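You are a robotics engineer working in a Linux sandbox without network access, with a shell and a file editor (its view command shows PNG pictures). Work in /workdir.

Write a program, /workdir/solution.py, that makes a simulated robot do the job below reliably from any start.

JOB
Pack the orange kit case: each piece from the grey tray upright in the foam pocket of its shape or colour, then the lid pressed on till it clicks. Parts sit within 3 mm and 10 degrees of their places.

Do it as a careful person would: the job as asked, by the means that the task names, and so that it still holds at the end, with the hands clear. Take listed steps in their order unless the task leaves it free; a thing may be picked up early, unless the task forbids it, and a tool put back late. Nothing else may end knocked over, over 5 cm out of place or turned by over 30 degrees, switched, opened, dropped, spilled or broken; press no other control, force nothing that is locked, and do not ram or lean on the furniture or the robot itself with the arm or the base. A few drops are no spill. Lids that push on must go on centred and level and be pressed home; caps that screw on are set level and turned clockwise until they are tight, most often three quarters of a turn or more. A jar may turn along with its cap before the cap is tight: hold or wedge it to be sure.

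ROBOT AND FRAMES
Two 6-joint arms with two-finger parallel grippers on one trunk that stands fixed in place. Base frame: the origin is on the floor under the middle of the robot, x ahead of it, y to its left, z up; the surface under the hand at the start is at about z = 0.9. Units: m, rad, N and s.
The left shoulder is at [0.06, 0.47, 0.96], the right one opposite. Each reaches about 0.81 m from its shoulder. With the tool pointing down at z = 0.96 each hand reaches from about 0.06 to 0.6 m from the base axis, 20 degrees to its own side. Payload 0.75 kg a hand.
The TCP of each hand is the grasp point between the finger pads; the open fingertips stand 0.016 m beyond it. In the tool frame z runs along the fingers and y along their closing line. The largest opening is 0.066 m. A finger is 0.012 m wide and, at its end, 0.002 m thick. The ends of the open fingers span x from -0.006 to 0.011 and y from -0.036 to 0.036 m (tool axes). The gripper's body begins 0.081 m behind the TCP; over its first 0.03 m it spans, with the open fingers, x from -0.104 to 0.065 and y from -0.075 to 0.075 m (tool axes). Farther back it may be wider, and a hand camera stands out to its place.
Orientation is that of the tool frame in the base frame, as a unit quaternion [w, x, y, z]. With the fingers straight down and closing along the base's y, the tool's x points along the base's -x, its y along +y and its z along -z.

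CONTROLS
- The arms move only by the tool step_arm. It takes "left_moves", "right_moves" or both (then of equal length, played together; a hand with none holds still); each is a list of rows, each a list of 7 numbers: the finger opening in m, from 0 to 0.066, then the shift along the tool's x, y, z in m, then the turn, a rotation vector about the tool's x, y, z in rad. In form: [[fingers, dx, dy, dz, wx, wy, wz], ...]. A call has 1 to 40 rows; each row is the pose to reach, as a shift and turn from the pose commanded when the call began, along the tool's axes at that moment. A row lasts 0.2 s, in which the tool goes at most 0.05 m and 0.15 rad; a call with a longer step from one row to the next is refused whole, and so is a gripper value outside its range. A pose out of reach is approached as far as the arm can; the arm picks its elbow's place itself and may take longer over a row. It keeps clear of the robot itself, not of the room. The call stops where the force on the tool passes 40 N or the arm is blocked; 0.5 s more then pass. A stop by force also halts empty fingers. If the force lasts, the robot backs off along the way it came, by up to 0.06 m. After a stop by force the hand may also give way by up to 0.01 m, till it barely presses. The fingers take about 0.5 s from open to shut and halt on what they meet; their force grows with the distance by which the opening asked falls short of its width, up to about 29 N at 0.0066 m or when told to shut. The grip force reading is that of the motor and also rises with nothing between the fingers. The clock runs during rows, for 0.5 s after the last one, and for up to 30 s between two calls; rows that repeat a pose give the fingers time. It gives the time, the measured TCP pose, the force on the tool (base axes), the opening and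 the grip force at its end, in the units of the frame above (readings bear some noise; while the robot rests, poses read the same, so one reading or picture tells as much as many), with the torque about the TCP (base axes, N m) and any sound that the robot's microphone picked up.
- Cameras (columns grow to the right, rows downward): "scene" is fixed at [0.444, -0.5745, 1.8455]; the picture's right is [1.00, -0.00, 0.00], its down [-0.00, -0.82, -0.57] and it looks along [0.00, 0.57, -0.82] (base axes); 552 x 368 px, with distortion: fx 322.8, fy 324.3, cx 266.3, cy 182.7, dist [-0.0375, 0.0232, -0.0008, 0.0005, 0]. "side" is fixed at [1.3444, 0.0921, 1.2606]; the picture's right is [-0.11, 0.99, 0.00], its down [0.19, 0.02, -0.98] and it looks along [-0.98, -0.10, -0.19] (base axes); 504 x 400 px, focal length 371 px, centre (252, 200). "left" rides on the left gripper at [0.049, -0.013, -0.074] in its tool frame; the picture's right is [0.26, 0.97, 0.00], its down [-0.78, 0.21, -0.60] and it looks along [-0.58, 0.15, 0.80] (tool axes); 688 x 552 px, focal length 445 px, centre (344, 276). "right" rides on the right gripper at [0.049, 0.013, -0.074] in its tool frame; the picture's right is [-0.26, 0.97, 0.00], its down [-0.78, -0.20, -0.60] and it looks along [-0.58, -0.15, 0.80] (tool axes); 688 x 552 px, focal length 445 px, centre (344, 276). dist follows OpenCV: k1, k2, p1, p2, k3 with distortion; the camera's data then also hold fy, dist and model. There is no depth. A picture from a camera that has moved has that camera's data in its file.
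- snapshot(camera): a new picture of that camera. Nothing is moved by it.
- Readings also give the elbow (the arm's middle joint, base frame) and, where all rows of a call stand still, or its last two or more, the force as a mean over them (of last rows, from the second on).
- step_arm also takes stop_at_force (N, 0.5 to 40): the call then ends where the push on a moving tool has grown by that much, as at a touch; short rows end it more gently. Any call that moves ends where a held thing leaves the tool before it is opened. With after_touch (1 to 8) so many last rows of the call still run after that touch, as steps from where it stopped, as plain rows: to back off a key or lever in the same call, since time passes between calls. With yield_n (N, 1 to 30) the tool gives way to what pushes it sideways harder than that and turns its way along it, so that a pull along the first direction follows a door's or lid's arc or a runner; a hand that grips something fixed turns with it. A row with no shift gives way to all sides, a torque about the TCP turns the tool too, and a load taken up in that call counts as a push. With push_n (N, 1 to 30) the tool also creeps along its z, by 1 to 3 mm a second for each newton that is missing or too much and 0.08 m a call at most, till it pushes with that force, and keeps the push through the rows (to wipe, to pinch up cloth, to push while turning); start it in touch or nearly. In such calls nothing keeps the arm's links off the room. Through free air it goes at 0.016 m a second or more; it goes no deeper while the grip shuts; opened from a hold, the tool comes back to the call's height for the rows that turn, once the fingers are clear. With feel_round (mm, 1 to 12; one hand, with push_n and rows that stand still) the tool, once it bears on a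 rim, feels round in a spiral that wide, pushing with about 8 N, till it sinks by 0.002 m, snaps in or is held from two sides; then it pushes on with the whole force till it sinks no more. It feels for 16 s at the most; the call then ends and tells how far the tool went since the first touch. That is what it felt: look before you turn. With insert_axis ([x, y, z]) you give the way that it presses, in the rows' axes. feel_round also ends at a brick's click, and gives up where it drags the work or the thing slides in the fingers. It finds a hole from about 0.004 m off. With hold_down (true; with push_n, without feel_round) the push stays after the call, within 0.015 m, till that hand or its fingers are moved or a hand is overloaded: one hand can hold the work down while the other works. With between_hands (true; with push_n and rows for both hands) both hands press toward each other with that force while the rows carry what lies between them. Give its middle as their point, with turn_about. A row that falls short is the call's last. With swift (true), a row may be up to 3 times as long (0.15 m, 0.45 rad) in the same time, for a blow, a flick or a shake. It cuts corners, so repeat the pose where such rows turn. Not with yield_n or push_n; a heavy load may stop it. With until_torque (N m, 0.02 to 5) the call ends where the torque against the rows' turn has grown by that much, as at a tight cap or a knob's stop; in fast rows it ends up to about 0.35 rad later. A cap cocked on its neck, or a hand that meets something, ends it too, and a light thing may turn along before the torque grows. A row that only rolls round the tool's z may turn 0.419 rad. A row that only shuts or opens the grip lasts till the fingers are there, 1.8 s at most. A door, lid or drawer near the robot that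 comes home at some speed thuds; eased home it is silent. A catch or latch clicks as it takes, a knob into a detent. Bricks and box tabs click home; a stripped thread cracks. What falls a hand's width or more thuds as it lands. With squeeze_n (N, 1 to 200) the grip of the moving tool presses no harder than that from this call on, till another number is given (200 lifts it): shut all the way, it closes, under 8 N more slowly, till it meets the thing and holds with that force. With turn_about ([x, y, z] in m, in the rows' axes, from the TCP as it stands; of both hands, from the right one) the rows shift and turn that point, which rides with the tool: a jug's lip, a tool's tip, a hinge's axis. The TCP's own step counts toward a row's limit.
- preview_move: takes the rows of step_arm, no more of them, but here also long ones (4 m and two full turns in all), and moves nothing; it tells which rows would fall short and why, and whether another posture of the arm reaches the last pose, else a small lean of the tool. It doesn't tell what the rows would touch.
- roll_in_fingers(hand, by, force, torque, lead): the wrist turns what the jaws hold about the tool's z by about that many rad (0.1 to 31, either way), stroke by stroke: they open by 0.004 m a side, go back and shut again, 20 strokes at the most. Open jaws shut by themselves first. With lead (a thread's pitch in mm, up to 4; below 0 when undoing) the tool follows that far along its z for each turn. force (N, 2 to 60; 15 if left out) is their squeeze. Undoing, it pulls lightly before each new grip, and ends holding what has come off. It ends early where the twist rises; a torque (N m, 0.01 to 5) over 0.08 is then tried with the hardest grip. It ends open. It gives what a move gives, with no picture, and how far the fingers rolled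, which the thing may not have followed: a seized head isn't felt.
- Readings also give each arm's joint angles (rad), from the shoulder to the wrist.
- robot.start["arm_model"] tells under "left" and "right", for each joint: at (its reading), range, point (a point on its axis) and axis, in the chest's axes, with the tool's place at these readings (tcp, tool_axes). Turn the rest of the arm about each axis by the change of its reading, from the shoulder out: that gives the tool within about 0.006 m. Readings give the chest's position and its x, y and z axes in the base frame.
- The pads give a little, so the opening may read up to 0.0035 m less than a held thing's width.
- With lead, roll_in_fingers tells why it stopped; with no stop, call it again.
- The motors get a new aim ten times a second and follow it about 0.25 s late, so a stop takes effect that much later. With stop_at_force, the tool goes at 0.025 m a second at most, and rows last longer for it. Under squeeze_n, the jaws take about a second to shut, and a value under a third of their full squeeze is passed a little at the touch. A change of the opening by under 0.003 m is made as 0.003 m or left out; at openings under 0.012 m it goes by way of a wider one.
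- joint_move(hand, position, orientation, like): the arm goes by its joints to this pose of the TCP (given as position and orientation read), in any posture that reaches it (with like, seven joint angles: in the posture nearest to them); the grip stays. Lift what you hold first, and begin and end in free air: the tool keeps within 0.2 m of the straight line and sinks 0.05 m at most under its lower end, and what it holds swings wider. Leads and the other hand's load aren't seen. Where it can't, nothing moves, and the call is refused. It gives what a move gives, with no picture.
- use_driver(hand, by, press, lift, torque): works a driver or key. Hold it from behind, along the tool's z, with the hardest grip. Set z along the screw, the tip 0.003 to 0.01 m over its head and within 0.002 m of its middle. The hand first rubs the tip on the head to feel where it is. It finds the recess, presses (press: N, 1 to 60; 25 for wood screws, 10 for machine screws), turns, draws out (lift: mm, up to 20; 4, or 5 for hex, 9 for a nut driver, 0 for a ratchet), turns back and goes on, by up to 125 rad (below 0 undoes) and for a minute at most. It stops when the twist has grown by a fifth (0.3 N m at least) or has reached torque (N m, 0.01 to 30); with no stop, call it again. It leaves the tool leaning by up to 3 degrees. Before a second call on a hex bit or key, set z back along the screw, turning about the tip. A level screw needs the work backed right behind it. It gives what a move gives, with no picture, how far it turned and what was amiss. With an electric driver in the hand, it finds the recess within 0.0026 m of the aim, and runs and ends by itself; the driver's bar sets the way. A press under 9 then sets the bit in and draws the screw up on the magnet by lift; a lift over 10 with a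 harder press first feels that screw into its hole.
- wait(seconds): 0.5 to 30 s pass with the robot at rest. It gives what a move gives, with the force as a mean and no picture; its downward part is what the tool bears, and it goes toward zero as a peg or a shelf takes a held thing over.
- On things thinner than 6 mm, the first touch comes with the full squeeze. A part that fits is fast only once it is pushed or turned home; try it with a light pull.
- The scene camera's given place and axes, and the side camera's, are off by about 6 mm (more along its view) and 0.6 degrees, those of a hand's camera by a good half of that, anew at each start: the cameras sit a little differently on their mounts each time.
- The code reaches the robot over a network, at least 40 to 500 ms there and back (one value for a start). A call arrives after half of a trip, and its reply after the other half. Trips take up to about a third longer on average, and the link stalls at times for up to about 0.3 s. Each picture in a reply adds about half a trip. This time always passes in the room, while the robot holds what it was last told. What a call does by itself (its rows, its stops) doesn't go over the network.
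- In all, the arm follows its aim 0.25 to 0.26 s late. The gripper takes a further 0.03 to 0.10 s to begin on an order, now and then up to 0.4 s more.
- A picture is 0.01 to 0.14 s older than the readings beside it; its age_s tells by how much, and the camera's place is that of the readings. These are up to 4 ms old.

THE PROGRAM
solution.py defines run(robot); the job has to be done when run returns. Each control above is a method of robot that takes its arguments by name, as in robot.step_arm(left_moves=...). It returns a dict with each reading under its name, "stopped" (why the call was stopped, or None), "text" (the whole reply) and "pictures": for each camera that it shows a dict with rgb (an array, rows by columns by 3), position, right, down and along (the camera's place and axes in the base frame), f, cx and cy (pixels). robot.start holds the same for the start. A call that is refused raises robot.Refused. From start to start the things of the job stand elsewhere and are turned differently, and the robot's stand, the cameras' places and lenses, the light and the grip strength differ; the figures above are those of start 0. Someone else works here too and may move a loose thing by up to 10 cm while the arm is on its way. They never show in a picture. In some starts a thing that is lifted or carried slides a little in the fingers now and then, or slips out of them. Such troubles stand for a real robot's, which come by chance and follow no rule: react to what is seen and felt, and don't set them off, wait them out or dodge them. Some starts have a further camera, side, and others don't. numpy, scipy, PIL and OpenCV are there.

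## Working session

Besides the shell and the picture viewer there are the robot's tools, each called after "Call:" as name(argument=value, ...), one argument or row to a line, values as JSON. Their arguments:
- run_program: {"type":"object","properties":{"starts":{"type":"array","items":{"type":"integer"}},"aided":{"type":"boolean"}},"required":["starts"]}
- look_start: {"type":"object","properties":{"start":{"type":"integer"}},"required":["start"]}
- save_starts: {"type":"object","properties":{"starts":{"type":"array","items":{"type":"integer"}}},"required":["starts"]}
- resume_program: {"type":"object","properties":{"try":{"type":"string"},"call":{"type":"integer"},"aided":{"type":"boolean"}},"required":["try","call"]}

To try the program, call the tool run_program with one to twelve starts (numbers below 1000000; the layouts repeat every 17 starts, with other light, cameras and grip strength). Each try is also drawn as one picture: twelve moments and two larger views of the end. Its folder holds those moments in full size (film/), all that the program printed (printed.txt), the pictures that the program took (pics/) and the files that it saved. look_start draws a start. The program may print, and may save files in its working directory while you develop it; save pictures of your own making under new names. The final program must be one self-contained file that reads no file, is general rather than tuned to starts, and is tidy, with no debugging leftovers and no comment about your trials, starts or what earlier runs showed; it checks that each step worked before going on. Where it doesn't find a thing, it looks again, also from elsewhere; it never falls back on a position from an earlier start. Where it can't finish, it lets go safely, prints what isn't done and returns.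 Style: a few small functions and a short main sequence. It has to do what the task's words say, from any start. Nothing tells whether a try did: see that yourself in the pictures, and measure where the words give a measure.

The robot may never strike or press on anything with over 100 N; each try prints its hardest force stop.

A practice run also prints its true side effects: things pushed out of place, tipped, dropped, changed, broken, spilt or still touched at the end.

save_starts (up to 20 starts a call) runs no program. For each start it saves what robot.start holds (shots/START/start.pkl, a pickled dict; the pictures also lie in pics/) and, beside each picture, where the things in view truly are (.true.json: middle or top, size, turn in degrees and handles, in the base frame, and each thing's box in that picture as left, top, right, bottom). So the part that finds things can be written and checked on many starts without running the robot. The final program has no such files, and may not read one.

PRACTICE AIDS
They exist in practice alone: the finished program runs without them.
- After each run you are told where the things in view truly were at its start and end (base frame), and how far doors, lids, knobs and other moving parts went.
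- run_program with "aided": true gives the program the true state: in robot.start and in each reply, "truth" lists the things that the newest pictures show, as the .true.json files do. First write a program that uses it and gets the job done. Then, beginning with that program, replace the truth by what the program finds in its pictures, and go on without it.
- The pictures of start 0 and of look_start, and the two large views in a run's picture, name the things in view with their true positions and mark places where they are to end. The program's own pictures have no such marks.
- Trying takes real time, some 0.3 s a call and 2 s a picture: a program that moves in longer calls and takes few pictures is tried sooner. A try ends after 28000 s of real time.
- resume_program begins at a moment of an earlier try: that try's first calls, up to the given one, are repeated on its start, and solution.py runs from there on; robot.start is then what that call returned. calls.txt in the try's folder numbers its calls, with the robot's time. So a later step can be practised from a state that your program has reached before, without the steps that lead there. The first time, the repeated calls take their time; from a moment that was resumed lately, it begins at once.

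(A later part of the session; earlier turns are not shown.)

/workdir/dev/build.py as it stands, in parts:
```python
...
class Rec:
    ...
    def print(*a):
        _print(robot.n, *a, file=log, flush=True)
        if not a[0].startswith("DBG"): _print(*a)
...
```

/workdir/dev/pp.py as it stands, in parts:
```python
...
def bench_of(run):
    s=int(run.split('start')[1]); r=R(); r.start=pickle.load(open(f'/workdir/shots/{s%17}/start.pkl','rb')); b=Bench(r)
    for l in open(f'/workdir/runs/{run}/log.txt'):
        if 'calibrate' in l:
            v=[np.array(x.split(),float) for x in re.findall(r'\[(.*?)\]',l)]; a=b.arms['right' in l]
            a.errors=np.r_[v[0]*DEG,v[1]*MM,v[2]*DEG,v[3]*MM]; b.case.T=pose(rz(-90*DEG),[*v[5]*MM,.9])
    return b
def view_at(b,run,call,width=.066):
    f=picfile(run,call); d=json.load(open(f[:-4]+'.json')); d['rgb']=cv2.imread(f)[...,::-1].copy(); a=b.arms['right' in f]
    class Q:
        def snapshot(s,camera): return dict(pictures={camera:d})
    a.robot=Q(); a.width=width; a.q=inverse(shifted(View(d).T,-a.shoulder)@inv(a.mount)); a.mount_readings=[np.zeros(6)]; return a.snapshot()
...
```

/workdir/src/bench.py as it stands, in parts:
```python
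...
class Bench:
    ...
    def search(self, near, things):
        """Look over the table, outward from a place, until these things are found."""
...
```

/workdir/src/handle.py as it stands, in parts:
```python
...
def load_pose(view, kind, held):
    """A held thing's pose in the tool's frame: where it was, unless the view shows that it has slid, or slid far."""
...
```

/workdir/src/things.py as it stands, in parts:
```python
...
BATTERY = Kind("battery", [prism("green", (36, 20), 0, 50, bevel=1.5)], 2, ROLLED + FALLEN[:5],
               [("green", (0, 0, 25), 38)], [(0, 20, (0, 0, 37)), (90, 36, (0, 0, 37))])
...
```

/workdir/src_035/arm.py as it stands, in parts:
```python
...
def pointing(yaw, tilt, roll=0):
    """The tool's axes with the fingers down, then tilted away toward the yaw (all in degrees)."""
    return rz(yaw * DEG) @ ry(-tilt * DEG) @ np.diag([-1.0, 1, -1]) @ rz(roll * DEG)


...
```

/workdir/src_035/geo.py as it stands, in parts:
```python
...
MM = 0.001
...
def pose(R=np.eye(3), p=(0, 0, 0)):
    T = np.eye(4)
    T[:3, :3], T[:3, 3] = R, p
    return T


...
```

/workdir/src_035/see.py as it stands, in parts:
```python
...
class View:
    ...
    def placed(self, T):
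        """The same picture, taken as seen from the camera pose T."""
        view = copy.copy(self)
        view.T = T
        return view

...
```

```bash
cd /workdir; cat src/plan.py src/lid.py src/things.py src/calib.py src/find.py
```

```text
from calib import *
# ---------------------------------------------------------------- planning

Grasp = namedtuple("Grasp", "T width cost")  # T: the tool's pose in the thing's frame
Hop = namedtuple("Hop", "arm pick place width last cost")
PLAY = 0.007


def grasps(kind):
    """The ways to hold a kind of thing: by its grips at any slant or, for a fallen piece, end to end."""
    slants = range(-20, 70, 5) if kind is LID else range(-135, 136, 5)
    holds = [(pointing(yaw, slant), width, np.array(place), 0.2 * (slant < 0) + abs(place[0]) / 15)
             for yaw, width, place in kind.grips for slant in slants]
    if kind is not LID:
        length = 2 * kind.shape.centre[2] / MM
        holds += [(rx(side * DEG) @ pointing(0, slant), length, length / 2 * UP, 6)
                  for side in (90, -90) for slant in range(0, 360 // kind.folds, 5)]
    return [Grasp(pose(R, place * MM - R @ [FINGERTIP[0], 0, depth]), width * MM, cost + (depth > 0.005))
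            for R, width, place, cost in holds for depth in (0.004, 0.011)]


def clearance(points, obstacles):
    """The distance from each point to the nearest obstacle, up to 2 cm."""
    gap = np.full(points.shape[:-1], 0.02)
    for shape, T in obstacles:
        near = norm(points - apply(T, shape.centre), axis=-1) < shape.radius + 0.02
        gap[near] = np.minimum(gap[near], shape.distance(apply(inv(T), points[near])))
    return gap


def room_for(tools, opening, kind, T, obstacles, area):
    """The room to spare round the gripper at each tool pose; toward the area's borders, unknown things may stand."""
    local = gripper_points(opening)
    points = np.einsum("nij,kj->nki", tools[:, :3, :3], local) + tools[:, None, :3, 3]
    tips = local[:, 2] > 0
    floor = np.where(tips, apply(T, kind.shape.corners)[:, 2].min(), TABLE + 0.01)
    known = np.minimum(area[0] + [-0.2, 0.05], T[:2, 3] - 0.05), np.maximum(area[1] - [0.1, 0.07], T[:2, 3] + 0.05)
    gap = np.minimum(points[..., 2] - np.where(within(known, points), floor, TABLE + 0.07), clearance(points, obstacles))
    gap = np.minimum(gap, clearance(points, [(kind.shape, T)]) + np.where(local[:, 2] > -0.025, 0.005, 0.002))
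    return (gap - np.where(tips, 0.002, 0.006)).min(1)


def reach_costs(arm, kind, choices, T, lift, obstacles, area, leeway):
    """For each choice of grasp of a thing at pose T: what it costs this arm at best, and the tool's pose then."""
    turns = np.array([pose(rz(2 * np.pi * k / kind.folds)) for k in range(kind.folds)])
    tools = (T @ turns)[:, None] @ np.array([g.T for g in choices])
    q = arm.joints_for(tools)
    spare = np.minimum(slack(q), slack(arm.joints_for(shifted(tools, lift * UP))))
    cost = 0.06 / (abs(spare) + 0.04) + 0.15 * q[..., 3] ** 2 + 0.05 * q[..., 5] ** 2 + (tools[..., 2, 1] / 0.2) ** 2
    tilt = np.arccos(np.clip(-tools[..., 2, 2], -1, 1)) / (45 * DEG)
    cost += 0.5 * tilt ** 2 + 0.6 * tilt ** 4
    cost[(spare < 0) | (tools[..., 2, 2] > -0.3) | (abs(tools[..., 2, 1]) > 0.45)] = np.inf
    for width in {g.width for g in choices}:
        test = np.isfinite(cost) & [g.width == width for g in choices]
        room = room_for(tools[test], min(width + 2 * PLAY, OPEN), kind, T, obstacles, area) + leeway
        cost[test] += np.where(room > 0, 0.008 / (abs(room) + 0.002), np.inf)
    best = cost.argmin(0), np.arange(len(choices))
    return cost[best] + [g.cost / 2 for g in choices], tools[best]


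def plan(arms, kind, start, goals, stops, obstacles, area, leeway=0):
    """The first hop of the cheapest way from start to a goal, setting the thing down at stops where that helps."""
    states, choices = [start] + goals + stops, grasps(kind)
    lifts = [0.04] + [(0.04 if kind is LID else 0.055) - 4 * leeway] * len(goals) + [0.03] * len(stops)
    costs, tools = zip(*(reach_costs(arm, kind, choices, T, lift, obstacles, area, leeway)
                         for T, lift in zip(states, lifts) for arm in arms))
    costs = np.reshape(costs, (len(states), -1))
    hops = (costs[:, None] + costs).min(2) + 3
    np.fill_diagonal(hops, np.inf)
    to_go = np.array([np.inf] + [0] * len(goals) + [np.inf] * len(stops))
    for _ in range(2):
        to_go = np.minimum(to_go, (hops + to_go).min(1))
    to = (hops[0] + to_go).argmin()
    if np.isinf(total := hops[0, to] + to_go[to]):
        return None
    arm, grasp = divmod((costs[0] + costs[to]).argmin(), len(choices))
    pick, place = tools[arm][grasp], tools[to * len(arms) + arm][grasp]
    return Hop(arms[arm], pick, place @ inv(pick) @ start, choices[grasp].width, to <= len(goals), total)
from handle import *
# ---------------------------------------------------------------- the lid

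RIM = np.array([[1, 1, 0], [1, -1, 0], [-1, 1, 0], [-1, -1, 0]]) * [0.115, 0.072, 0]


def stand_by(bench, watcher):
    """Bring the free hand to where its camera sees two sides of the case from its own side."""
    target = apply(bench.case.T, 0.035 * UP)
    poses, q = watcher.viewpoints(target, 0.34)
    rays = unit((poses @ watcher.camera)[:, :3, 3] - target)
    wanted = unit(np.array([-1, np.sign(watcher.shoulder[1]), 1.1]))
    watcher.opening = OPEN
    watcher.travel(poses[(rays @ wanted - 0.03 * norm(q - watcher.q, axis=1)).argmax()])


def rim_gaps(bench, T):
    """How far the corners of a lid at this pose stand above the case's rim."""
    return apply(inv(bench.case.T) @ T, RIM)[:, 2] - LID_SEAT * MM


def watch(bench, arm, watcher, place):
    """Note where the free hand sees the held lid and the case. False if either is not there."""
    if not still_holds(arm):
        return False
    view = watcher.snapshot()
    view.cover(apply(arm.tool, gripper_points(arm.width)), 1)
    starts = [shifted(arm.tool @ twisted(arm.held, [0, pitch * DEG, 0, 0, 0, 0], PINCH), rise * MM * UP)
              for pitch in (0, -8, 8) for rise in (0, -12, 12)] + [bench.case.T @ place]
    matches = [fit([view], LID.shape, T, [0.04] * 3 + [0.006] * 3, reach=24) for T in starts]
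    match = max(matches, key=lambda m: (rim_gaps(bench, m.T).min() > -0.007) * (m.quality + 0.03 * (m is matches[0])))
    print("DBG watch", round(match.quality, 2), round(matches[0].quality, 2), match.count, twist_between(arm.tool @ arm.held, match.T, match.T[:3, 3]) / ([DEG] * 3 + [MM] * 3))
    if match.quality < 0.2:
        return False
    arm.hold(bench.lid, inv(arm.tool) @ match.T)
    print("DBG rim", (inv(bench.case.T) @ bench.lid.T)[:3, 3] / MM, rim_gaps(bench, bench.lid.T) / MM + LID_SEAT)
    return bench.see_case([view]) is not None


def hook_on(bench, arm, watcher, place, corner):
    """Dip one corner of the lid beside the foam, draw it in and lay the lid level. False if sight is lost."""
    def tool_at(out, height, tilt=1):
        outward = np.sign(corner)
        R = turn(np.cross(UP, outward * [2, 3, 0]) * tilt * DEG)
        lid = pose(R, corner - R @ corner + out * MM * outward)
        return bench.case.T @ levelled(place, height * MM) @ lid @ inv(arm.held)

    for stage in [(0, 70, 0)] + [(3, 34)] * 4:
        arm.settle(tool_at(*stage), 2.5 * MM, apply(arm.held, RIM), tries=3)
        if not watch(bench, arm, watcher, place):
            return False
        if arm.miss(tool_at(3, 34), apply(arm.held, RIM)) < 4 * MM:
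            break
    path = [arm.tool, tool_at(3, 21), tool_at(-6, 21), tool_at(-6, 13, 0), tool_at(0, 10, 0)]
    arm.drive([arm.leg(A, B, 0.003) for A, B in zip(path, path[1:])], free=False)
    return watch(bench, arm, watcher, place)


def press_home(arm):
    """Bear down on the lid, harder and harder, until it clicks."""
    rest = arm.q
    for force in range(10, 45, 5):
        if arm.clicked or not arm.play([arm.aim_for(rest, force=force)] * 3):
            break
        print("DBG press", force, arm.force, twist_between(arm.tool_at(rest), arm.tool, arm.tool[:3, 3]) / ([DEG] * 3 + [MM] * 3), arm.clicked)
    arm.play([arm.aim_for(rest)] * 3)


def fit_lid(bench, lid, arm, place):
    """Put the held lid on the case (place: in the case's frame), press it home and let go. False if it is not on."""
    watcher, arm.clicked = bench.other(arm), False
    stand_by(bench, watcher)
    if bench.see_case([watcher.snapshot()]) is None:
        bench.find_case()
        return False
    arm.travel(bench.case.T @ levelled(place, 70 * MM) @ inv(arm.held))
    for corner in RIM[[0, 1, 0, 2]]:
        if arm.clicked or not (still_holds(arm) and hook_on(bench, arm, watcher, place, corner)):
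            break
        if rim_gaps(bench, lid.T).max() < 6.5 * MM:
            press_home(arm)
    if arm.clicked:
        release(arm, lid, arm.width)
        lid.packed = True
    watcher.park()
    return lid.packed
from shape import *
# ---------------------------------------------------------------- the kit (sizes in mm)

FOAM_TOP, POCKET_FLOOR, LID_SEAT = 30, 10, 24
STANDING = np.eye(3)
FALLEN = [ry(lean * DEG) for lean in (90, 70, 110, 45, 22, 180)]
ROLLED = [rx(lean * DEG) for lean in (90, 60, 25)]


class Kind:
    """A sort of thing.

    folds: how often it looks alike in a full turn (24 for round things); rests: how it may lie if not upright;
    marks: patches that give it away, as colour, place and size; grips: yaw, width and place.
    """

    def __init__(self, name, solids, folds, rests, marks, grips=(), spacing=1.5):
        self.name, self.shape, self.folds = name, Shape(solids, spacing), folds
        self.rests, self.marks, self.grips = rests, marks, grips

    def resting(self, rest, yaw, floor):
        low = min((s.corners @ rest[2]).min() - s.bevel for s in self.shape.solids)
        return pose(rz(yaw) @ rest, [0, 0, floor - low])


def transmitter(name, colour):
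    solids = [prism("black", 23, 0, 12.6, bevel=1), prism("grey", 24, 11.6, 25, bevel=0.7),
              prism(colour, 20.8, 24, 46.5, bevel=1.5), prism("black", 11.7, 45.5, 52, bevel=1)]
    return Kind(name, solids, 24, FALLEN, [(colour, (0, 0, 36), 22)], [(0, 21, (0, 0, 36))])


def case_solids():
    def patch(colour, size, x, y):
        return prism(colour, size, FOAM_TOP, at=(x, y))

    half = np.array([[56, -14], [56, 14], [26, 14], [26, 21], [-26, 21], [-26, 14]])
    cross = np.insert(np.vstack([half, -half]) + [-48, 38], 2, FOAM_TOP, axis=1)
    return [prism("orange", (236, 150), 0, LID_SEAT, bevel=1), prism("foam", (228, 142), 23, FOAM_TOP, bevel=0.4),
            patch("black", 35.8, -90, -30), patch("black", 35.8, -42, -30), patch("black", (24, 24), 90, -30),
            patch("red", 34.2, 4, -30), patch("foam", 27.7, 4, -30), patch("red", (40.2, 11.2), 4, -58),
            patch("blue", 34.2, 47, -30), patch("foam", 27.7, 47, -30), patch("blue", (40.2, 11.2), 47, -58),
            Solid("black", cross, cross), patch("black", (38, 22), 42, 38), patch("black", 30.8, 90, 38)]


def meter_solids():
    def tube(colour, diameter, x0, x1, bevel):
        return prism(colour, diameter, x0, x1, at=(-13, 0), bevel=bevel, axes=ry(90 * DEG))

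    return [prism("black", (49.5, 39.5), 0, 46, bevel=1.5), prism("white", (38, 18), 46, at=(0, 4)),
            tube("brass", 22, -42.5, 42.5, 0), tube("blue", 26, 42.5, 55, 1), tube("blue", 26, -55, -42.5, 1)]


CASE = Kind("case", case_solids(), 1, [],
            [("red", (4, -50, 30), 27), ("blue", (47, -50, 30), 27), ("foam", (0, 0, 30), 180)], spacing=2.5)
LID = Kind("lid", [prism("orange", (236, 150), 0, 46, bevel=0.5), prism("black", (89.6, 13.6), 60, 72, bevel=2),
                   *(prism("black", (12, 13.8), 46, 61, at=(x, 0), bevel=0.5) for x in (-39, 39))],
           2, [ry(12 * DEG), rx(18 * DEG)], [("black", (0, 0, 64), 42), ("orange", (0, 0, 40), 200)],
           [(0, 14, (x, 0, 65)) for x in (0, -10, -20)], spacing=3)
METER = Kind("meter", meter_solids(), 2, ROLLED + FALLEN[4:],
             [("blue", (49, 0, 13), 20), ("blue", (-49, 0, 13), 20)], [(0, 40, (0, 0, 35)), (90, 50, (0, 0, 38))])
BATTERY = Kind("battery", [prism("green", (36, 20), 0, 50, bevel=1.5)], 2, ROLLED + FALLEN[:5],
               [("green", (0, 0, 25), 38)], [(0, 20, (0, 0, 37)), (90, 36, (0, 0, 37))])
BOTTLE = Kind("sealant", [prism("yellow", 29, 0, 35.6, bevel=1), prism("white", 29.4, 9, 26.7),
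                          prism("yellow", 28, 35.1, 42, top=16), prism("white", 16, 41, 52, bevel=1)],
              24, FALLEN, [("yellow", (0, 0, 35), 22)], [(0, 29, (0, 0, 29))])
RADIO = Kind("radio", [prism("white", (22, 22), 0, 45, bevel=1.5), prism("black", 8, 44, 53, bevel=1)],
             4, FALLEN, [("black", (0, 0, 49), 9), ("white", (0, 0, 23), 32)], [(0, 22, (0, 0, 35))])
UNION = Kind("union", [prism("brass", 34.2, 0, 14.5, bevel=1), prism("brass", 25.8, 12.5, 16.5, bevel=0.7),
                       prism("brass", 20.6, 14.5, 46, bevel=0.5), prism("black", 15, 46)],
             24, FALLEN, [("brass", (0, 0, 18), 34)], [(0, 21, (0, 0, 35))])
HOT, COLD = transmitter("hot transmitter", "red"), transmitter("cold transmitter", "blue")

POCKETS = [(METER, -48, 38), (BATTERY, 42, 38), (BOTTLE, 90, 38),
           (HOT, 4, -30), (COLD, 47, -30), (RADIO, 90, -30), (UNION, -42, -30), (UNION, -90, -30)]
from arm import *
# ---------------------------------------------------------------- calibration

ERROR_SPREAD = np.array([0.03] * 6 + [0.005] * 3 + [0.006] * 3 + [0.003] * 3)


def finger_shift(arm, views):
    """How far the camera sits off its mount, from where it sees the open fingers."""
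    blend = np.mean([view.picture["rgb"] for view in views], axis=0)
    view = View({**views[0].picture, "rgb": blend}).placed(arm.mount)
    matches = [fit([view], finger_shape(OPEN), pose(p=[0, 0, z]), [1e-4] * 3 + [0.004] * 3, reach=44)
               for z in (-0.008, -0.004, 0, 0.004, 0.008)]
    return -max(matches, key=lambda m: m.quality).T[:3, 3]


def solve_errors(arm, sights, case, case_spread, shift=None):
    """Set the arm's errors, and give the case's pose, so that all sights of the case agree; also their scatter."""
    middle, spread = np.zeros(15), ERROR_SPREAD.copy()
    if shift is not None:
        middle[12:], spread[12:] = shift, 0.6 * MM

    def misses(x):
        arm.errors = middle + x[:15] * spread
        at = twisted(case, np.array([0, 0, 4 * x[15], x[16], x[17], 0]) * case_spread, case[:3, 3])
        return at, np.ravel([weight @ twist_between(at, arm.tool_at(q) @ arm.camera @ seen, at[:3, 3])
                             for q, seen, weight in sights])

    at, left = misses(least_squares(lambda x: np.r_[misses(x)[1], x], np.zeros(18)).x)
    return at, np.sqrt(np.mean(left ** 2))


def sight_case(view, case, sure):
    """The case in a view from an arm whose errors are not yet known."""
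    loose = [0.04] * 3 + [0.01] * 3
    match = fit([view], CASE.shape, case, loose, reach=20 if sure else 60, pivot=view.T[:3, 3])
    if match.quality < 0.55:
        match = max([match] + spot(view, CASE), key=lambda m: m.quality)
    return fit([view], CASE.shape, match.T, loose, reach=12)


def calibrate(arm, case, case_spread):
    """Look at the case in very different postures and work out the arm's errors. Gives the case's pose, or None."""
    poses, joints = (np.concatenate(x) for x in zip(*(
        arm.viewpoints(apply(case, CASE.shape.centre), distance, CLEAR + 0.04) for distance in (0.24, 0.32))))
    chosen = [norm(joints - np.median(joints, axis=0), axis=1).argmin()]
    while len(chosen) < 6:
        chosen.append(norm((joints[:, None] - joints[chosen]) * [3, 2, 2, 1, 2, 0.7], axis=2).min(1).argmax())
    sights, views, at = [], [], case
    while chosen:
        chosen.sort(key=lambda k: -norm(joints[k] - arm.q))
        arm.travel(poses[chosen.pop()])
        views.append(view := arm.snapshot())
        match = sight_case(view, at, len(sights) > 2)
        if match.quality > 0.55 and match.count > 120:
            scatter = inv(match.information) + np.diag([0.0007] * 3 + [0.0002] * 3) ** 2
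            sights.append((view.q, inv(view.T) @ match.T, np.linalg.cholesky(inv(scatter)).T))
            at, _ = solve_errors(arm, sights, case, case_spread)
    if len(sights) < 4:
        return None
    at, scatter = solve_errors(arm, sights, case, case_spread, finger_shift(arm, views))
    print("DBG calibrate", arm.side, len(sights), round(scatter, 2), arm.errors[:6] / DEG, arm.errors[6:9] / MM, arm.errors[9:12] / DEG, arm.errors[12:] / MM, finger_shift(arm, views) / MM, at[:2, 3] / MM)
    return at if scatter < 2.5 else None
from see import *
# ---------------------------------------------------------------- spotting

REACH = np.array([[0.15, -0.68], [0.82, 0.68]])


def within(area, points):
    """Which points lie over an area, given by its lowest and its highest x and y."""
    return ((area[0] < points[..., :2]) & (points[..., :2] < area[1])).all(-1)


def merit(match):
    """A match's quality, raised where it rests on more edge points."""
    return match.quality * match.count ** 0.25


def blobs(view, colour, size, height, area):
    """Middles of the patches of a colour that are about that large at that height; of larger ones, also their halves'."""
    mask = cv2.morphologyEx((view.colours[COLOURS.index(colour)] > 127) * view.free, cv2.MORPH_OPEN, np.ones((2, 2)))
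    _, labels, stats, middles = cv2.connectedComponentsWithStats(mask)
    for label, (count, middle) in enumerate(zip(stats[1:, cv2.CC_STAT_AREA], middles[1:]), 1):
        if count > 5 and within(area, point := view.point_at(middle, height)):
            ratio = count ** 0.5 * norm(point - view.T[:3, 3]) / (size * view.f)
            if 0.45 < ratio < 1.6:
                yield middle
            if 1.1 < ratio < 2 and size < 0.1:
                spreads, axes = np.linalg.eigh(np.cov(np.nonzero(labels == label)[::-1]))
                yield from (middle + side * spreads[1] ** 0.5 * axes[:, 1] for side in (-1, 1))


def guesses(view, kind, rest, pixel, place, floor):
    """Poses of a kind in one way of resting, turned all round, that have a place of it at this pixel."""
    round_and_upright = kind.folds == 24 and rest is STANDING
    span = 360 // kind.folds if rest is STANDING and kind is not METER else 360
    for yaw in [0] if round_and_upright else range(0, span, 10 if kind.shape.radius > 0.1 else 20):
        T = kind.resting(rest, yaw * DEG, floor)
        point = apply(T, place)
        yield shifted(T, view.point_at(pixel, point[2]) - point)


def spot(view, kind, others=(), upright=True, area=REACH):
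    """The matches of a kind of thing in a view, the best first: upright on the bench, or else lying anyhow."""
    shape, matches = kind.shape, []
    rests, floor = ([STANDING], TABLE + 0.003 * (shape.radius < 0.1)) if upright else (kind.rests + [STANDING], TABLE + 0.01)
    spread = [0.02, 0.02, 0.2, 0.01, 0.01, 0.002] if upright else [0.25, 0.25, 0.25, 0.015, 0.015, 0.015]
    for colour, place, size in kind.marks:
        for pixel in blobs(view, colour, size * MM, floor + 0.03, area):
            ranked = []
            for T in (T for rest in rests for T in guesses(view, kind, rest, pixel, np.array(place) * MM, floor)):
                contour, away = view.contour(shape, T, others), norm(T[:3, 3] - view.T[:3, 3])
                if len(contour[0]) > 40:
                    reach = int(np.clip(0.3 * shape.radius * view.f / away, 6, 48))
                    shift, score = best_shift(view, contour, reach, 2 if reach < 18 else 4)
                    centre = apply(T, shape.centre)
                    ranked.append((score, shifted(T, view.point_at(view.pixels(centre) + shift, centre[2]) - centre)))
            for score, T in sorted(ranked, key=lambda r: -r[0])[:3 if upright else 8]:
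                if score > 0.2:
                    matches.append(fit([view], shape, T, spread, others, 8))
    return sorted(matches, key=merit, reverse=True)


def is_radio(view, match, others, strict):
    """Whether a match has the radio's plain white body; if strict, it must also be a clear one, with the black knob."""
    body, knob = (Shape([solid]) for solid in RADIO.shape.solids)
    core = apply(match.T, np.mgrid[-8:9:4, -8:9:4, 3:43:3].reshape(3, -1).T * MM)
    if (seen := view.sees(core, others + [(knob, match.T)])).sum() < 30:
        return False
    rgb = sample(view.blurred[1], view.pixels(core[seen])[None])[0] + 1
    dull, usual = np.percentile(rgb.min(1), [15, 50])
    plain = dull > 0.68 * usual and np.median(rgb.min(1) / rgb.max(1)) > (0.9 if strict else 0.8)
    if not (plain and strict):
        return plain
    topped = fit([view], knob, match.T, [1e-4] * 3 + [1e-3] * 3, [(body, match.T)])
    return match.count > 120 and min(match.quality, topped.quality) > 0.55


def lettered_end_up(view, T):
    """A fallen battery's pose with its lettered end as its top; None if the view shows neither end."""
    face = np.array([[(x, y, 50) for x in range(-13, 14)] for y in range(-5, 6)]) * MM
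    poses = [T, T @ pose(rx(np.pi), 50 * MM * UP)]
    for facing, other in (poses, poses[::-1]):
        pixels = view.pixels(apply(facing, face))
        if apply(inv(facing), view.T[:3, 3])[2] - 50 * MM > 0.3 * norm(view.T[:3, 3] - T[:3, 3]) and view.is_free(pixels).all():
            dull, bright = np.percentile(sample(view.blurred[1], pixels)[..., 0], [20, 90])
            print("DBG letters", dull, bright)
            return facing if bright - dull > 18 + 0.2 * dull else other
    return None


def bare_table(view, case):
    """Points of bare table on the robot's side of the case, each with the radius that is bare round it."""
    cell = 0.004
    x, y = np.meshgrid(np.arange(-0.26, 0, cell), np.arange(-0.26, 0.26, cell), indexing="ij")
    points = np.stack([x + case[0, 3], y + case[1, 3], np.full(x.shape, TABLE)], -1)
    pixels = view.pixels(points)
    light = np.log(sample(view.blurred[1], pixels).min(-1) + 10)
    smooth = np.hypot(*np.gradient(light)) < 0.1
    bare = smooth & view.is_free(pixels) & (light > np.percentile(light, 85) - 0.6)
    _, patches = cv2.connectedComponents(np.pad(bare, 1).astype(np.uint8), connectivity=4)
    beside = patches[1:-1, 1:-1][(abs(x + 0.11) < 0.02) & (abs(y) < 0.1)]
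    radius = cv2.distanceTransform(np.isin(patches, beside[beside > 0]).astype(np.uint8), cv2.DIST_L2, 5)
    return points[(radius := radius[1:-1, 1:-1]) > 0], radius[radius > 0] * cell
```

```bash
cd /workdir/dev; cat lg.sh; ./lg.sh 038_start79 40 175 xx | cut -c1-220
```

```text
#!/bin/bash
# lg.sh run [from] [to] [pattern to drop]
sed 's/ DBG//; s/000000000000[0-9]*//; s/  */ /g; s/\[ /[/g' /workdir/runs/$1/log.txt | awk -v a=${2:-0} -v b=${3:-99999} '$1>=a && $1<=b' | grep -v -E "^[0-9]+ (${4:-case|foot|held|approach|pick miss|grip|watch}) " | grep -v -E "^[0-9]+ radio " | cut -c1-170
40 found lid [501.1 -277.1 938.3] 2 0.45 549
42 locate lid 0.7 367 True [509.9 -277.6 934.2] 0.0
45 hook [0. 1.6 6.5] [1.5 0.2 1.3]
46 hook [-38.3 -4. 13.6] [5.7 3.3 2.4]
49 case 0.25 1026 0.25 1025 [-0.1 0.6 -0.5 -0.8 -2.9 -0.3]
49 case 0.86 1023 0.86 1023 [0. 0.1 -0.6 10.4 -2.9 -0.7]
52 found meter [557. 424.4 925.8] 0 0.6 608
52 found battery [518.9 302.7 923.6] 1 0.8 198
52 found hot transmitter [632.3 288.5 924.7] 5 0.52 259
52 found cold transmitter [496.3 171.3 926.3] 0 0.59 263
52 found union [541.5 229.7 923.8] 0 0.68 252
52 found union [573.8 318.2 924.2] 0 0.55 252
56 found sealant [471.2 502.6 925.7] 2 0.48 344
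56 found radio [412.6 476.2 926. ] 1 0.76 220
58 locate meter 0.68 493 True [557. 424.4 925.8] 0.0
58 hop meter left slant 40 0.05 7.8 True [578.1 71.1]
60 approach 0.63 231 [0.1 -0. 0.2 -0.6 0.3 1. ]
62 pick miss [-0.4 -0.9 -0.8]
63 grip 0.0496 0.05 33.5 [0. -0.5 -1.1]
65 held meter 0.53 0.53 404 [0.1 0. 0.2 -0.5 0. 0.1]
65 FAULT case [464.9 -3.8]
67 held meter 0.61 0.61 404 [-0.1 -0. -0. 0. 0. -0.1]
67 case 0.08 132 0.08 132 [0. -0. 0.5 1.3 1.5 1.2]
67 case 0.1 143 0.1 144 [0.1 -0.1 0.2 5.4 13.1 2.3]
70 found case [539.8 23.2 914.9] 0 0.84 1360
72 locate case 0.8 960 True [539.8 22.9 915.4] 0.0
75 held meter 0.45 0.5 415 [0.6 -2.7 0.1 -0.8 0.2 0.9]
75 case 0.66 302 0.66 302 [-0.4 -0.1 -0.3 0.8 -0.6 0.7]
77 held meter 0.39 0.43 421 [-0.4 -2. -0.4 0.5 -0.2 -0.2]
77 far 0.43 420 1.0 [-0.5 -1.9 -0.3 0.6 -0.2 -0.2]
77 case 0.66 331 0.65 29 [-0.2 0. 0. -0.1 0.1 0.6]
82 foot [-1.5 -0.5 0.4] [0.5 0.1 -0.1] [-1.1 0.6 -0.1]
82 foot [-1.5 -0.5 0.4] [0.5 0.1 -0.1] [-1.1 0.6 -0.1]
83 foot [0.1 0.5 -0.7] [-0.3 -0.5 -0.3] [2.4 -2.8 -1.9]
83 foot [0.1 0.5 -0.7] [-0.3 -0.5 -0.3] [2.4 -2.8 -1.9]
84 foot [-0.2 2. -19.1] [-1.1 -2.3 -0.8] [-6.7 4.1 6.7]
85 foot [0.7 2.5 -19.4] [-0.3 -0.5 0.1] [-4.8 4.8 7.4]
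91 case 0.74 355 0.74 355 [-0. 0.1 -0.5 -0.1 1. 0.5]
93 case 0.75 949 0.75 949 [-0. 0. 0.1 0.7 0.2 0.4]
93 seated meter 0.67 763 [0. -0.3 0.1 0.8 -0.2 -0.1]
95 locate battery 0.74 144 True [516.4 305.5 928.2] 0.0
95 hop battery left slant 5 0.02 15.4 False [417.8 133.9]
97 approach 0.74 198 [-0.4 0.5 -0.3 1.2 -0.6 -0.3]
99 pick miss [0.2 -1. 0.4]
100 grip 0.019 0.02 33.2 [0.2 -1. 0.1]
102 held battery 0.47 0.48 89 [-0.6 1.1 0.3 -2.2 0.1 0.9]
104 held battery 0.45 0.45 89 [0.3 -0.1 0. -0.1 0.1 0.3]
106 set down [3.7 -4.1 20.1]
106 out of reach 0.8611834951989945
108 held battery 0.45 0.48 90 [0.1 2.2 -0.1 0.1 -0. 0.9]
114 set down [5.2 -3.9 13.7]
114 out of reach 0.8608487010214589
116 held battery 0.52 0.54 89 [0.1 2.4 -0.3 0.8 0. -0.2]
122 set down [3. -3. 12.9]
126 other battery 0.4 198 0.59 198 [5.3 -0.4 -177.6 1.6 -0.5 -16.1]
126 locate battery 0.59 198 False [419.1 132.1 923.5] 0.7
128 locate battery 0.75 198 True [419.5 133.8 923.6] 0.0
128 hop battery right slant 55 0.036 10.2 True [578.8 -18.8]
131 approach 0.53 84 [0. -0.1 -0.7 -1. 0.8 0. ]
133 pick miss [0.8 0.1 -0.1]
134 grip 0.035 0.036 33.4 [0.9 0. -1.2]
136 held battery 0.46 0.91 75 [0.2 -1.2 0.1 -1.9 -0.2 -0.9]
138 held battery 0.82 0.84 74 [0.1 -0.1 -0. 0.1 0.2 -0.6]
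138 case 0.69 279 0.69 279 [0. 0.2 0.1 -0.6 0.3 -0.5]
140 held battery 0.74 0.74 76 [-0. 0. -0.1 0.2 -0.1 0.3]
140 case 0.72 359 0.82 87 [-0. -0. -0. 0.1 -0.1 -0.4]
144 foot [-0.7 0.2 4.1] [-0.2 -0.1 0.4] [1.4 2.3 -1. ]
145 foot [-1.8 1.8 0.1] [0.7 -0.9 -0.1] [-0.4 0.7 5.4]
145 foot [-1.8 1.8 0.1] [0.7 -0.9 -0.1] [-0.4 0.7 5.4]
147 held battery 0.84 0.84 74 [0.1 0.1 -0.1 0.1 0.2 -0.6]
147 case 0.74 299 0.74 299 [0. 0.1 0. -0. -0. -0.6]
149 held battery 0.82 0.82 76 [0. -0. 0.2 -0.1 -0.2 0.7]
149 case 0.73 317 0.83 50 [-0.3 -0.2 0. 0.1 -0.1 -0.5]
151 foot [0.1 0.2 4.4] [-0.2 0.1 0.1] [2.5 3.8 -1.1]
152 foot [-1.3 1.8 0. ] [0.5 -0.8 0. ] [1.8 2.6 4.1]
152 foot [-1.3 1.8 0. ] [0.5 -0.8 0. ] [1.8 2.6 4.1]
153 STOP step_arm stopped in row 5 (right hand): it sank and bears again, or is held from two sides; the commanded pose is now the measured one
153 foot [0.2 0.4 -19.8] [0.5 -1.9 -0. ] [0.3 -0.6 1.9]
154 foot [0.3 0.2 -19.4] [-0.2 -0. -0.1] [-3.3 -4.3 -0.1]
160 case 0.81 465 0.81 466 [-0.1 0.1 -0.5 -1.3 -0.3 -0.7]
162 case 0.8 873 0.8 873 [0.1 0.1 0.1 -0.2 0.4 -0.2]
162 seated battery 0.68 236 [-0.1 -0.4 0.5 0.8 0.6 -0.3]
165 other sealant 0.35 345 0.48 339 [-8. 2.5 -7.4 0.6 1.8 0.1]
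165 locate sealant 0.48 339 True [472.3 503.2 925.7] 0.0
165 hop sealant left slant 5 0.029 12.1 False [417.8 73.9]
167 approach 0.4 326 [0.2 -0.3 -0.1 -0.1 -0.5 0.7]
169 pick miss [-7.6 -0.6 -14.7]
173 locate hot transmitter 0.54 251 True [632.3 291. 927. ] 8.4
173 hop hot transmitter left slant 30 0.021 6.3 True [509.3 20.3]
175 approach 0.51 253 [0.4 -0.4 1.3 -0.7 -0.2 0.9]
```

```bash
cd /workdir/runs/038_start79; ls | head; sed -n 95,125p calls.txt | cut -c1-260; cd ../../dev; ./lg.sh 038_start79 165 330 xx | grep -E "pick miss|hop|STOP|set down|grip" | head -60; cat build.py; cat pp.py | head -60
```

```text
calls.txt
film
film.png
log.txt
pics
printed.txt
solution.py
95 317.6 s snapshot
96 326.0 s step_arm
97 326.2 s snapshot
98 327.8 s step_arm
99 329.8 s step_arm
100 331.0 s step_arm
101 333.4 s step_arm
102 333.6 s snapshot
103 338.0 s step_arm
104 338.2 s snapshot
105 339.8 s step_arm
106 342.2 s step_arm
107 345.7 s step_arm
108 345.9 s snapshot
109 347.7 s step_arm
110 349.0 s step_arm
111 350.4 s step_arm
112 351.8 s step_arm
113 353.1 s step_arm
114 355.5 s step_arm
115 359.2 s step_arm
116 359.4 s snapshot
117 361.0 s step_arm
118 362.4 s step_arm
119 363.8 s step_arm
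120 365.3 s step_arm
121 366.7 s step_arm
122 368.7 s step_arm
123 369.8 s step_arm
124 372.6 s step_arm
125 374.6 s step_arm
165 hop sealant left slant 5 0.029 12.1 False [417.8 73.9]
169 pick miss [-7.6 -0.6 -14.7]
173 hop hot transmitter left slant 30 0.021 6.3 True [509.3 20.3]
177 pick miss [-4.4 1.4 -14.3]
181 hop cold transmitter left slant 35 0.021 6.4 True [508.7 -22.7]
185 pick miss [-3. 1.6 -13.3]
189 hop radio left slant 15 0.022 11.2 False [417.8 1.9]
193 pick miss [-7.6 -0.5 -15.7]
197 hop union left slant 20 0.021 5.4 True [509.9 66.3]
201 pick miss [-5.6 2.8 -14.1]
205 hop union left slant 15 0.021 5.2 True [510.6 114.3]
209 pick miss [-3.9 0.9 -10.3]
213 hop sealant left slant 5 0.029 11.1 False [417.8 73.9]
217 pick miss [-6.3 -0.6 -8. ]
221 hop hot transmitter left slant 25 0.021 5.7 True [509.3 20.3]
225 pick miss [-4.3 -0.1 -9.9]
229 hop cold transmitter left slant 35 0.021 5.9 True [508.7 -22.7]
233 pick miss [-2. 3.2 -15.3]
237 hop radio left slant 15 0.022 10.2 False [417.8 1.9]
241 pick miss [-7.6 -0.7 -17. ]
247 hop union left slant 20 0.021 5.0 True [509.9 66.3]
251 pick miss [-5.6 2.6 -12.9]
255 hop union left slant 15 0.021 4.8 True [510.6 114.3]
259 pick miss [-5.4 2.5 -17.4]
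263 hop sealant left slant 5 0.029 10.1 False [417.8 73.9]
267 pick miss [-5.9 0.3 -11.8]
271 hop hot transmitter left slant 25 0.021 5.4 True [509.3 20.3]
275 pick miss [-3.7 1.1 -10.9]
279 hop cold transmitter left slant 35 0.021 5.6 True [508.7 -22.7]
283 pick miss [-2.8 1.2 -12.8]
287 hop radio left slant 15 0.022 9.6 False [417.8 1.9]
291 pick miss [-6.9 -0.1 -17.6]
297 hop union left slant 20 0.021 4.7 True [509.9 66.3]
301 pick miss [-4.1 3.1 -14.1]
305 hop union left slant 15 0.021 4.5 True [510.6 114.3]
309 pick miss [-4.1 0.7 -17.3]
313 hop sealant left slant 5 0.029 9.5 False [417.8 73.9]
317 pick miss [-4.9 -0.9 -10.4]
321 hop hot transmitter left slant 25 0.021 5.3 True [509.3 20.3]
325 pick miss [-2.5 0.4 -16.3]
"""build.py [dbg]: join the modules into /workdir/solution.py"""
import re,sys
dbg=len(sys.argv)>1
out=[]
for m in 'geo shape things see find arm calib plan bench handle lid task'.split():
    s=open(f'/workdir/src/{m}.py').read()
    s=re.sub(r'^from \w+ import \*\n','\n\n',s)
    if not dbg:
        s=''.join(l for l in s.splitlines(True) if 'DBG' not in l)
    out.append(s)
head=open('/workdir/src/head.txt').read()
s=head+''.join(out)
if dbg:
    s=s.replace('def run(robot):','def main(robot):')+'''

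import time, pickle, sys
np.set_printoptions(precision=1, suppress=True, linewidth=170)
_print = print
class Budget(BaseException): pass
class Rec:
    def __init__(s, robot, budget): s.r = robot; s.start = robot.start; s.Refused = robot.Refused; s.n = 0; s.t = 0; s.end = time.time() + budget
    def __getattr__(s, name):
        f = getattr(s.r, name)
        def g(**kw):
            if time.time() > s.end: s.end += 1e5; raise Budget()
            try: r = f(**kw)
            except s.Refused as e: print("DBG REFUSED", name, e); raise
            s.n += 1; s.t = r.get("time_s", s.t)
            if name != "snapshot":
                if r.get("stopped"): print("DBG STOP", name, r["stopped"])
                for l in r["text"].split("\\n"):
                    if l.startswith("heard"): print("DBG", l)
            return r
        return g
def run(robot):
    global print
    robot = Rec(robot, %s); log = open("log.txt", "w"); t0 = time.time()
    def print(*a):
        _print(robot.n, *a, file=log, flush=True)
        if not a[0].startswith("DBG"): _print(*a)
    try: main(robot)
    except Budget: print("BUDGET OVER")
    _print("calls", robot.n, "real", round(time.time() - t0))
''' % sys.argv[1]
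for f in sys.argv[2:]: s+=open(f).read()
open('/workdir/solution.py','w').write(s)
from harness import *
from task import *
import re
class R: pass
def picfile(run,call):
    snaps=[int(l.split()[0]) for l in open(f'/workdir/runs/{run}/calls.txt') if 'snapshot' in l]
    fs=sorted([f for f in glob.glob(f'/workdir/runs/{run}/pics/*.png') if '/000_' not in f],key=lambda f:int(f.split('/')[-1].split('_')[0]))
    return fs[max(k for k,c in enumerate(snaps) if c<=call)]
def bench_of(run):
    s=int(run.split('start')[1]); r=R(); r.start=pickle.load(open(f'/workdir/shots/{s%17}/start.pkl','rb')); b=Bench(r)
    for l in open(f'/workdir/runs/{run}/log.txt'):
        if 'calibrate' in l:
            v=[np.array(x.split(),float) for x in re.findall(r'\[(.*?)\]',l)]; a=b.arms['right' in l]
            a.errors=np.r_[v[0]*DEG,v[1]*MM,v[2]*DEG,v[3]*MM]; b.case.T=pose(rz(-90*DEG),[*v[5]*MM,.9])
    return b
def view_at(b,run,call,width=.066):
    f=picfile(run,call); d=json.load(open(f[:-4]+'.json')); d['rgb']=cv2.imread(f)[...,::-1].copy(); a=b.arms['right' in f]
    class Q:
        def snapshot(s,camera): return dict(pictures={camera:d})
    a.robot=Q(); a.width=width; a.q=inverse(shifted(View(d).T,-a.shoulder)@inv(a.mount)); a.mount_readings=[np.zeros(6)]; return a.snapshot()
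def crop(v,items,centre,scale=3,size=200):
    im=cv2.copyMakeBorder(draw(v,items,scale),size,size,size,size,cv2.BORDER_CONSTANT); c=np.clip((v.pixels(centre)*scale).astype(int),0,[688*scale,552*scale]); return im[c[1]:c[1]+2*size,c[0]:c[0]+2*size]
if __name__=='__main__':
    run=sys.argv[1]; calls=[int(c) for c in sys.argv[2:]]
    mont([cv2.imread(picfile(run,c)) for c in calls],'/workdir/v/a.png',min(len(calls),3 if len(calls)<7 else 4),.8 if len(calls)<7 else .6)
```

```bash
cd /workdir/dev; python pp.py 038_start79 97 102 104 108 116 126
```

```text
(no output)
```

View /workdir/v/a.png

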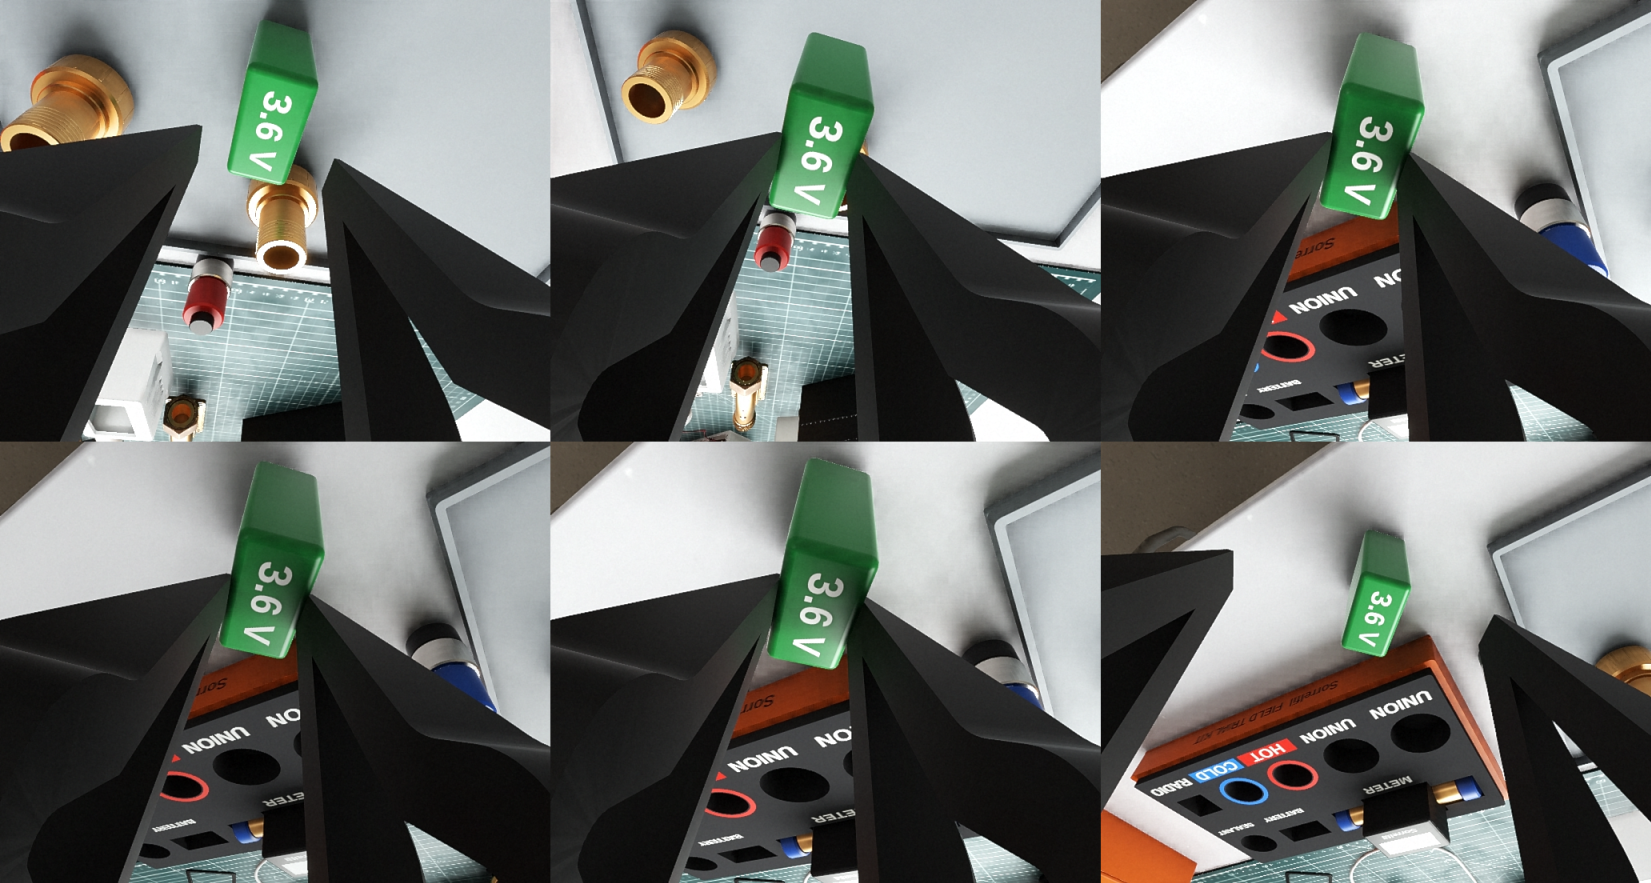

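```bash
cd /workdir/dev; cat > u50.py <<'E'
from pp import *
import time
run='038_start79'; b=bench_of(run); a=b.arms[0]
np.set_printoptions(precision=1,suppress=True)
for c in (102,104,108):
    v=view_at(b,run,c,.019).placed(a.camera)
    for yaw in (0,):
      for depth in (0.004,0.011):
        R=pointing(0,5); G=pose(R,np.array([0,0,37])*MM-R@[.003,0,depth])
        t=time.time()
        import handle
        T=load_pose(v,BATTERY,inv(G)); print(c,depth,time.time()-t)
E
python u50.py; cat ed.py; grep -h "DBG held" ../runs/037*/log.txt | awk '{q=($(NF-7)+0); print}' | head -0; python - <<'E'
import re,glob,collections,numpy as np
d=collections.defaultdict(list)
for f in glob.glob('/workdir/runs/03[78]*/log.txt'):
    for l in open(f):
        m=re.search(r'DBG held (\D+) ([\d.]+) ([\d.]+) (\d+)',l)
        if m: d[m[1]].append(max(float(m[2]),float(m[3])))
for k,v in d.items(): print(k,len(v),np.percentile(v,[2,5,10,25,50,75,90]))
E
```

```text
DBG held battery 0.48 0.48 90 [-0.4  0.1  0.1 -1.7  0.5  0.7]
102 0.004 0.021735429763793945
DBG held battery 0.52 0.51 101 [-0.7  0.1  0.1 -1.1  0.4  1. ]
102 0.011 0.015780925750732422
DBG held battery 0.45 0.31 89 [-0.   0.   0.1 -1.8  0.6  0.7]
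104 0.004 0.019817829132080078
DBG held battery 0.47 0.43 101 [-0.2  0.1  0.  -1.3  0.6  0.9]
104 0.011 0.015262842178344727
DBG held battery 0.35 0.4 90 [ 0.1  3.5  0.2 -1.6  0.2  1.3]
DBG far slid 0.73 137 2.25 [ 0.5  4.6  1.1  1.6 -0.1 22. ]
108 0.004 2.864150047302246
DBG held battery 0.37 0.52 101 [-0.1  3.5  0.2 -1.5  0.4  2.5]
108 0.011 0.014458179473876953
def sub(f,a,b):
    f='/workdir/src/'+f; s=open(f).read(); assert s.count(a)==1,(f,a,s.count(a)); open(f,'w').write(s.replace(a,b))
meter 142 [0.2946 0.33   0.38   0.47   0.56   0.64   0.7   ]
battery 126 [0.42   0.4525 0.49   0.5825 0.71   0.79   0.84  ]
sealant 104 [0.39  0.41  0.42  0.45  0.48  0.5   0.527]
cold transmitter 86 [0.31   0.3425 0.4    0.4525 0.52   0.5975 0.66  ]
radio 90 [0.4978 0.51   0.539  0.59   0.63   0.68   0.72  ]
union 161 [0.4  0.43 0.45 0.48 0.52 0.57 0.6 ]
hot transmitter 75 [0.3396 0.367  0.38   0.485  0.57   0.625  0.67  ]
lid 20 [0.2614 0.2785 0.307  0.355  0.4    0.52   0.59  ]
```

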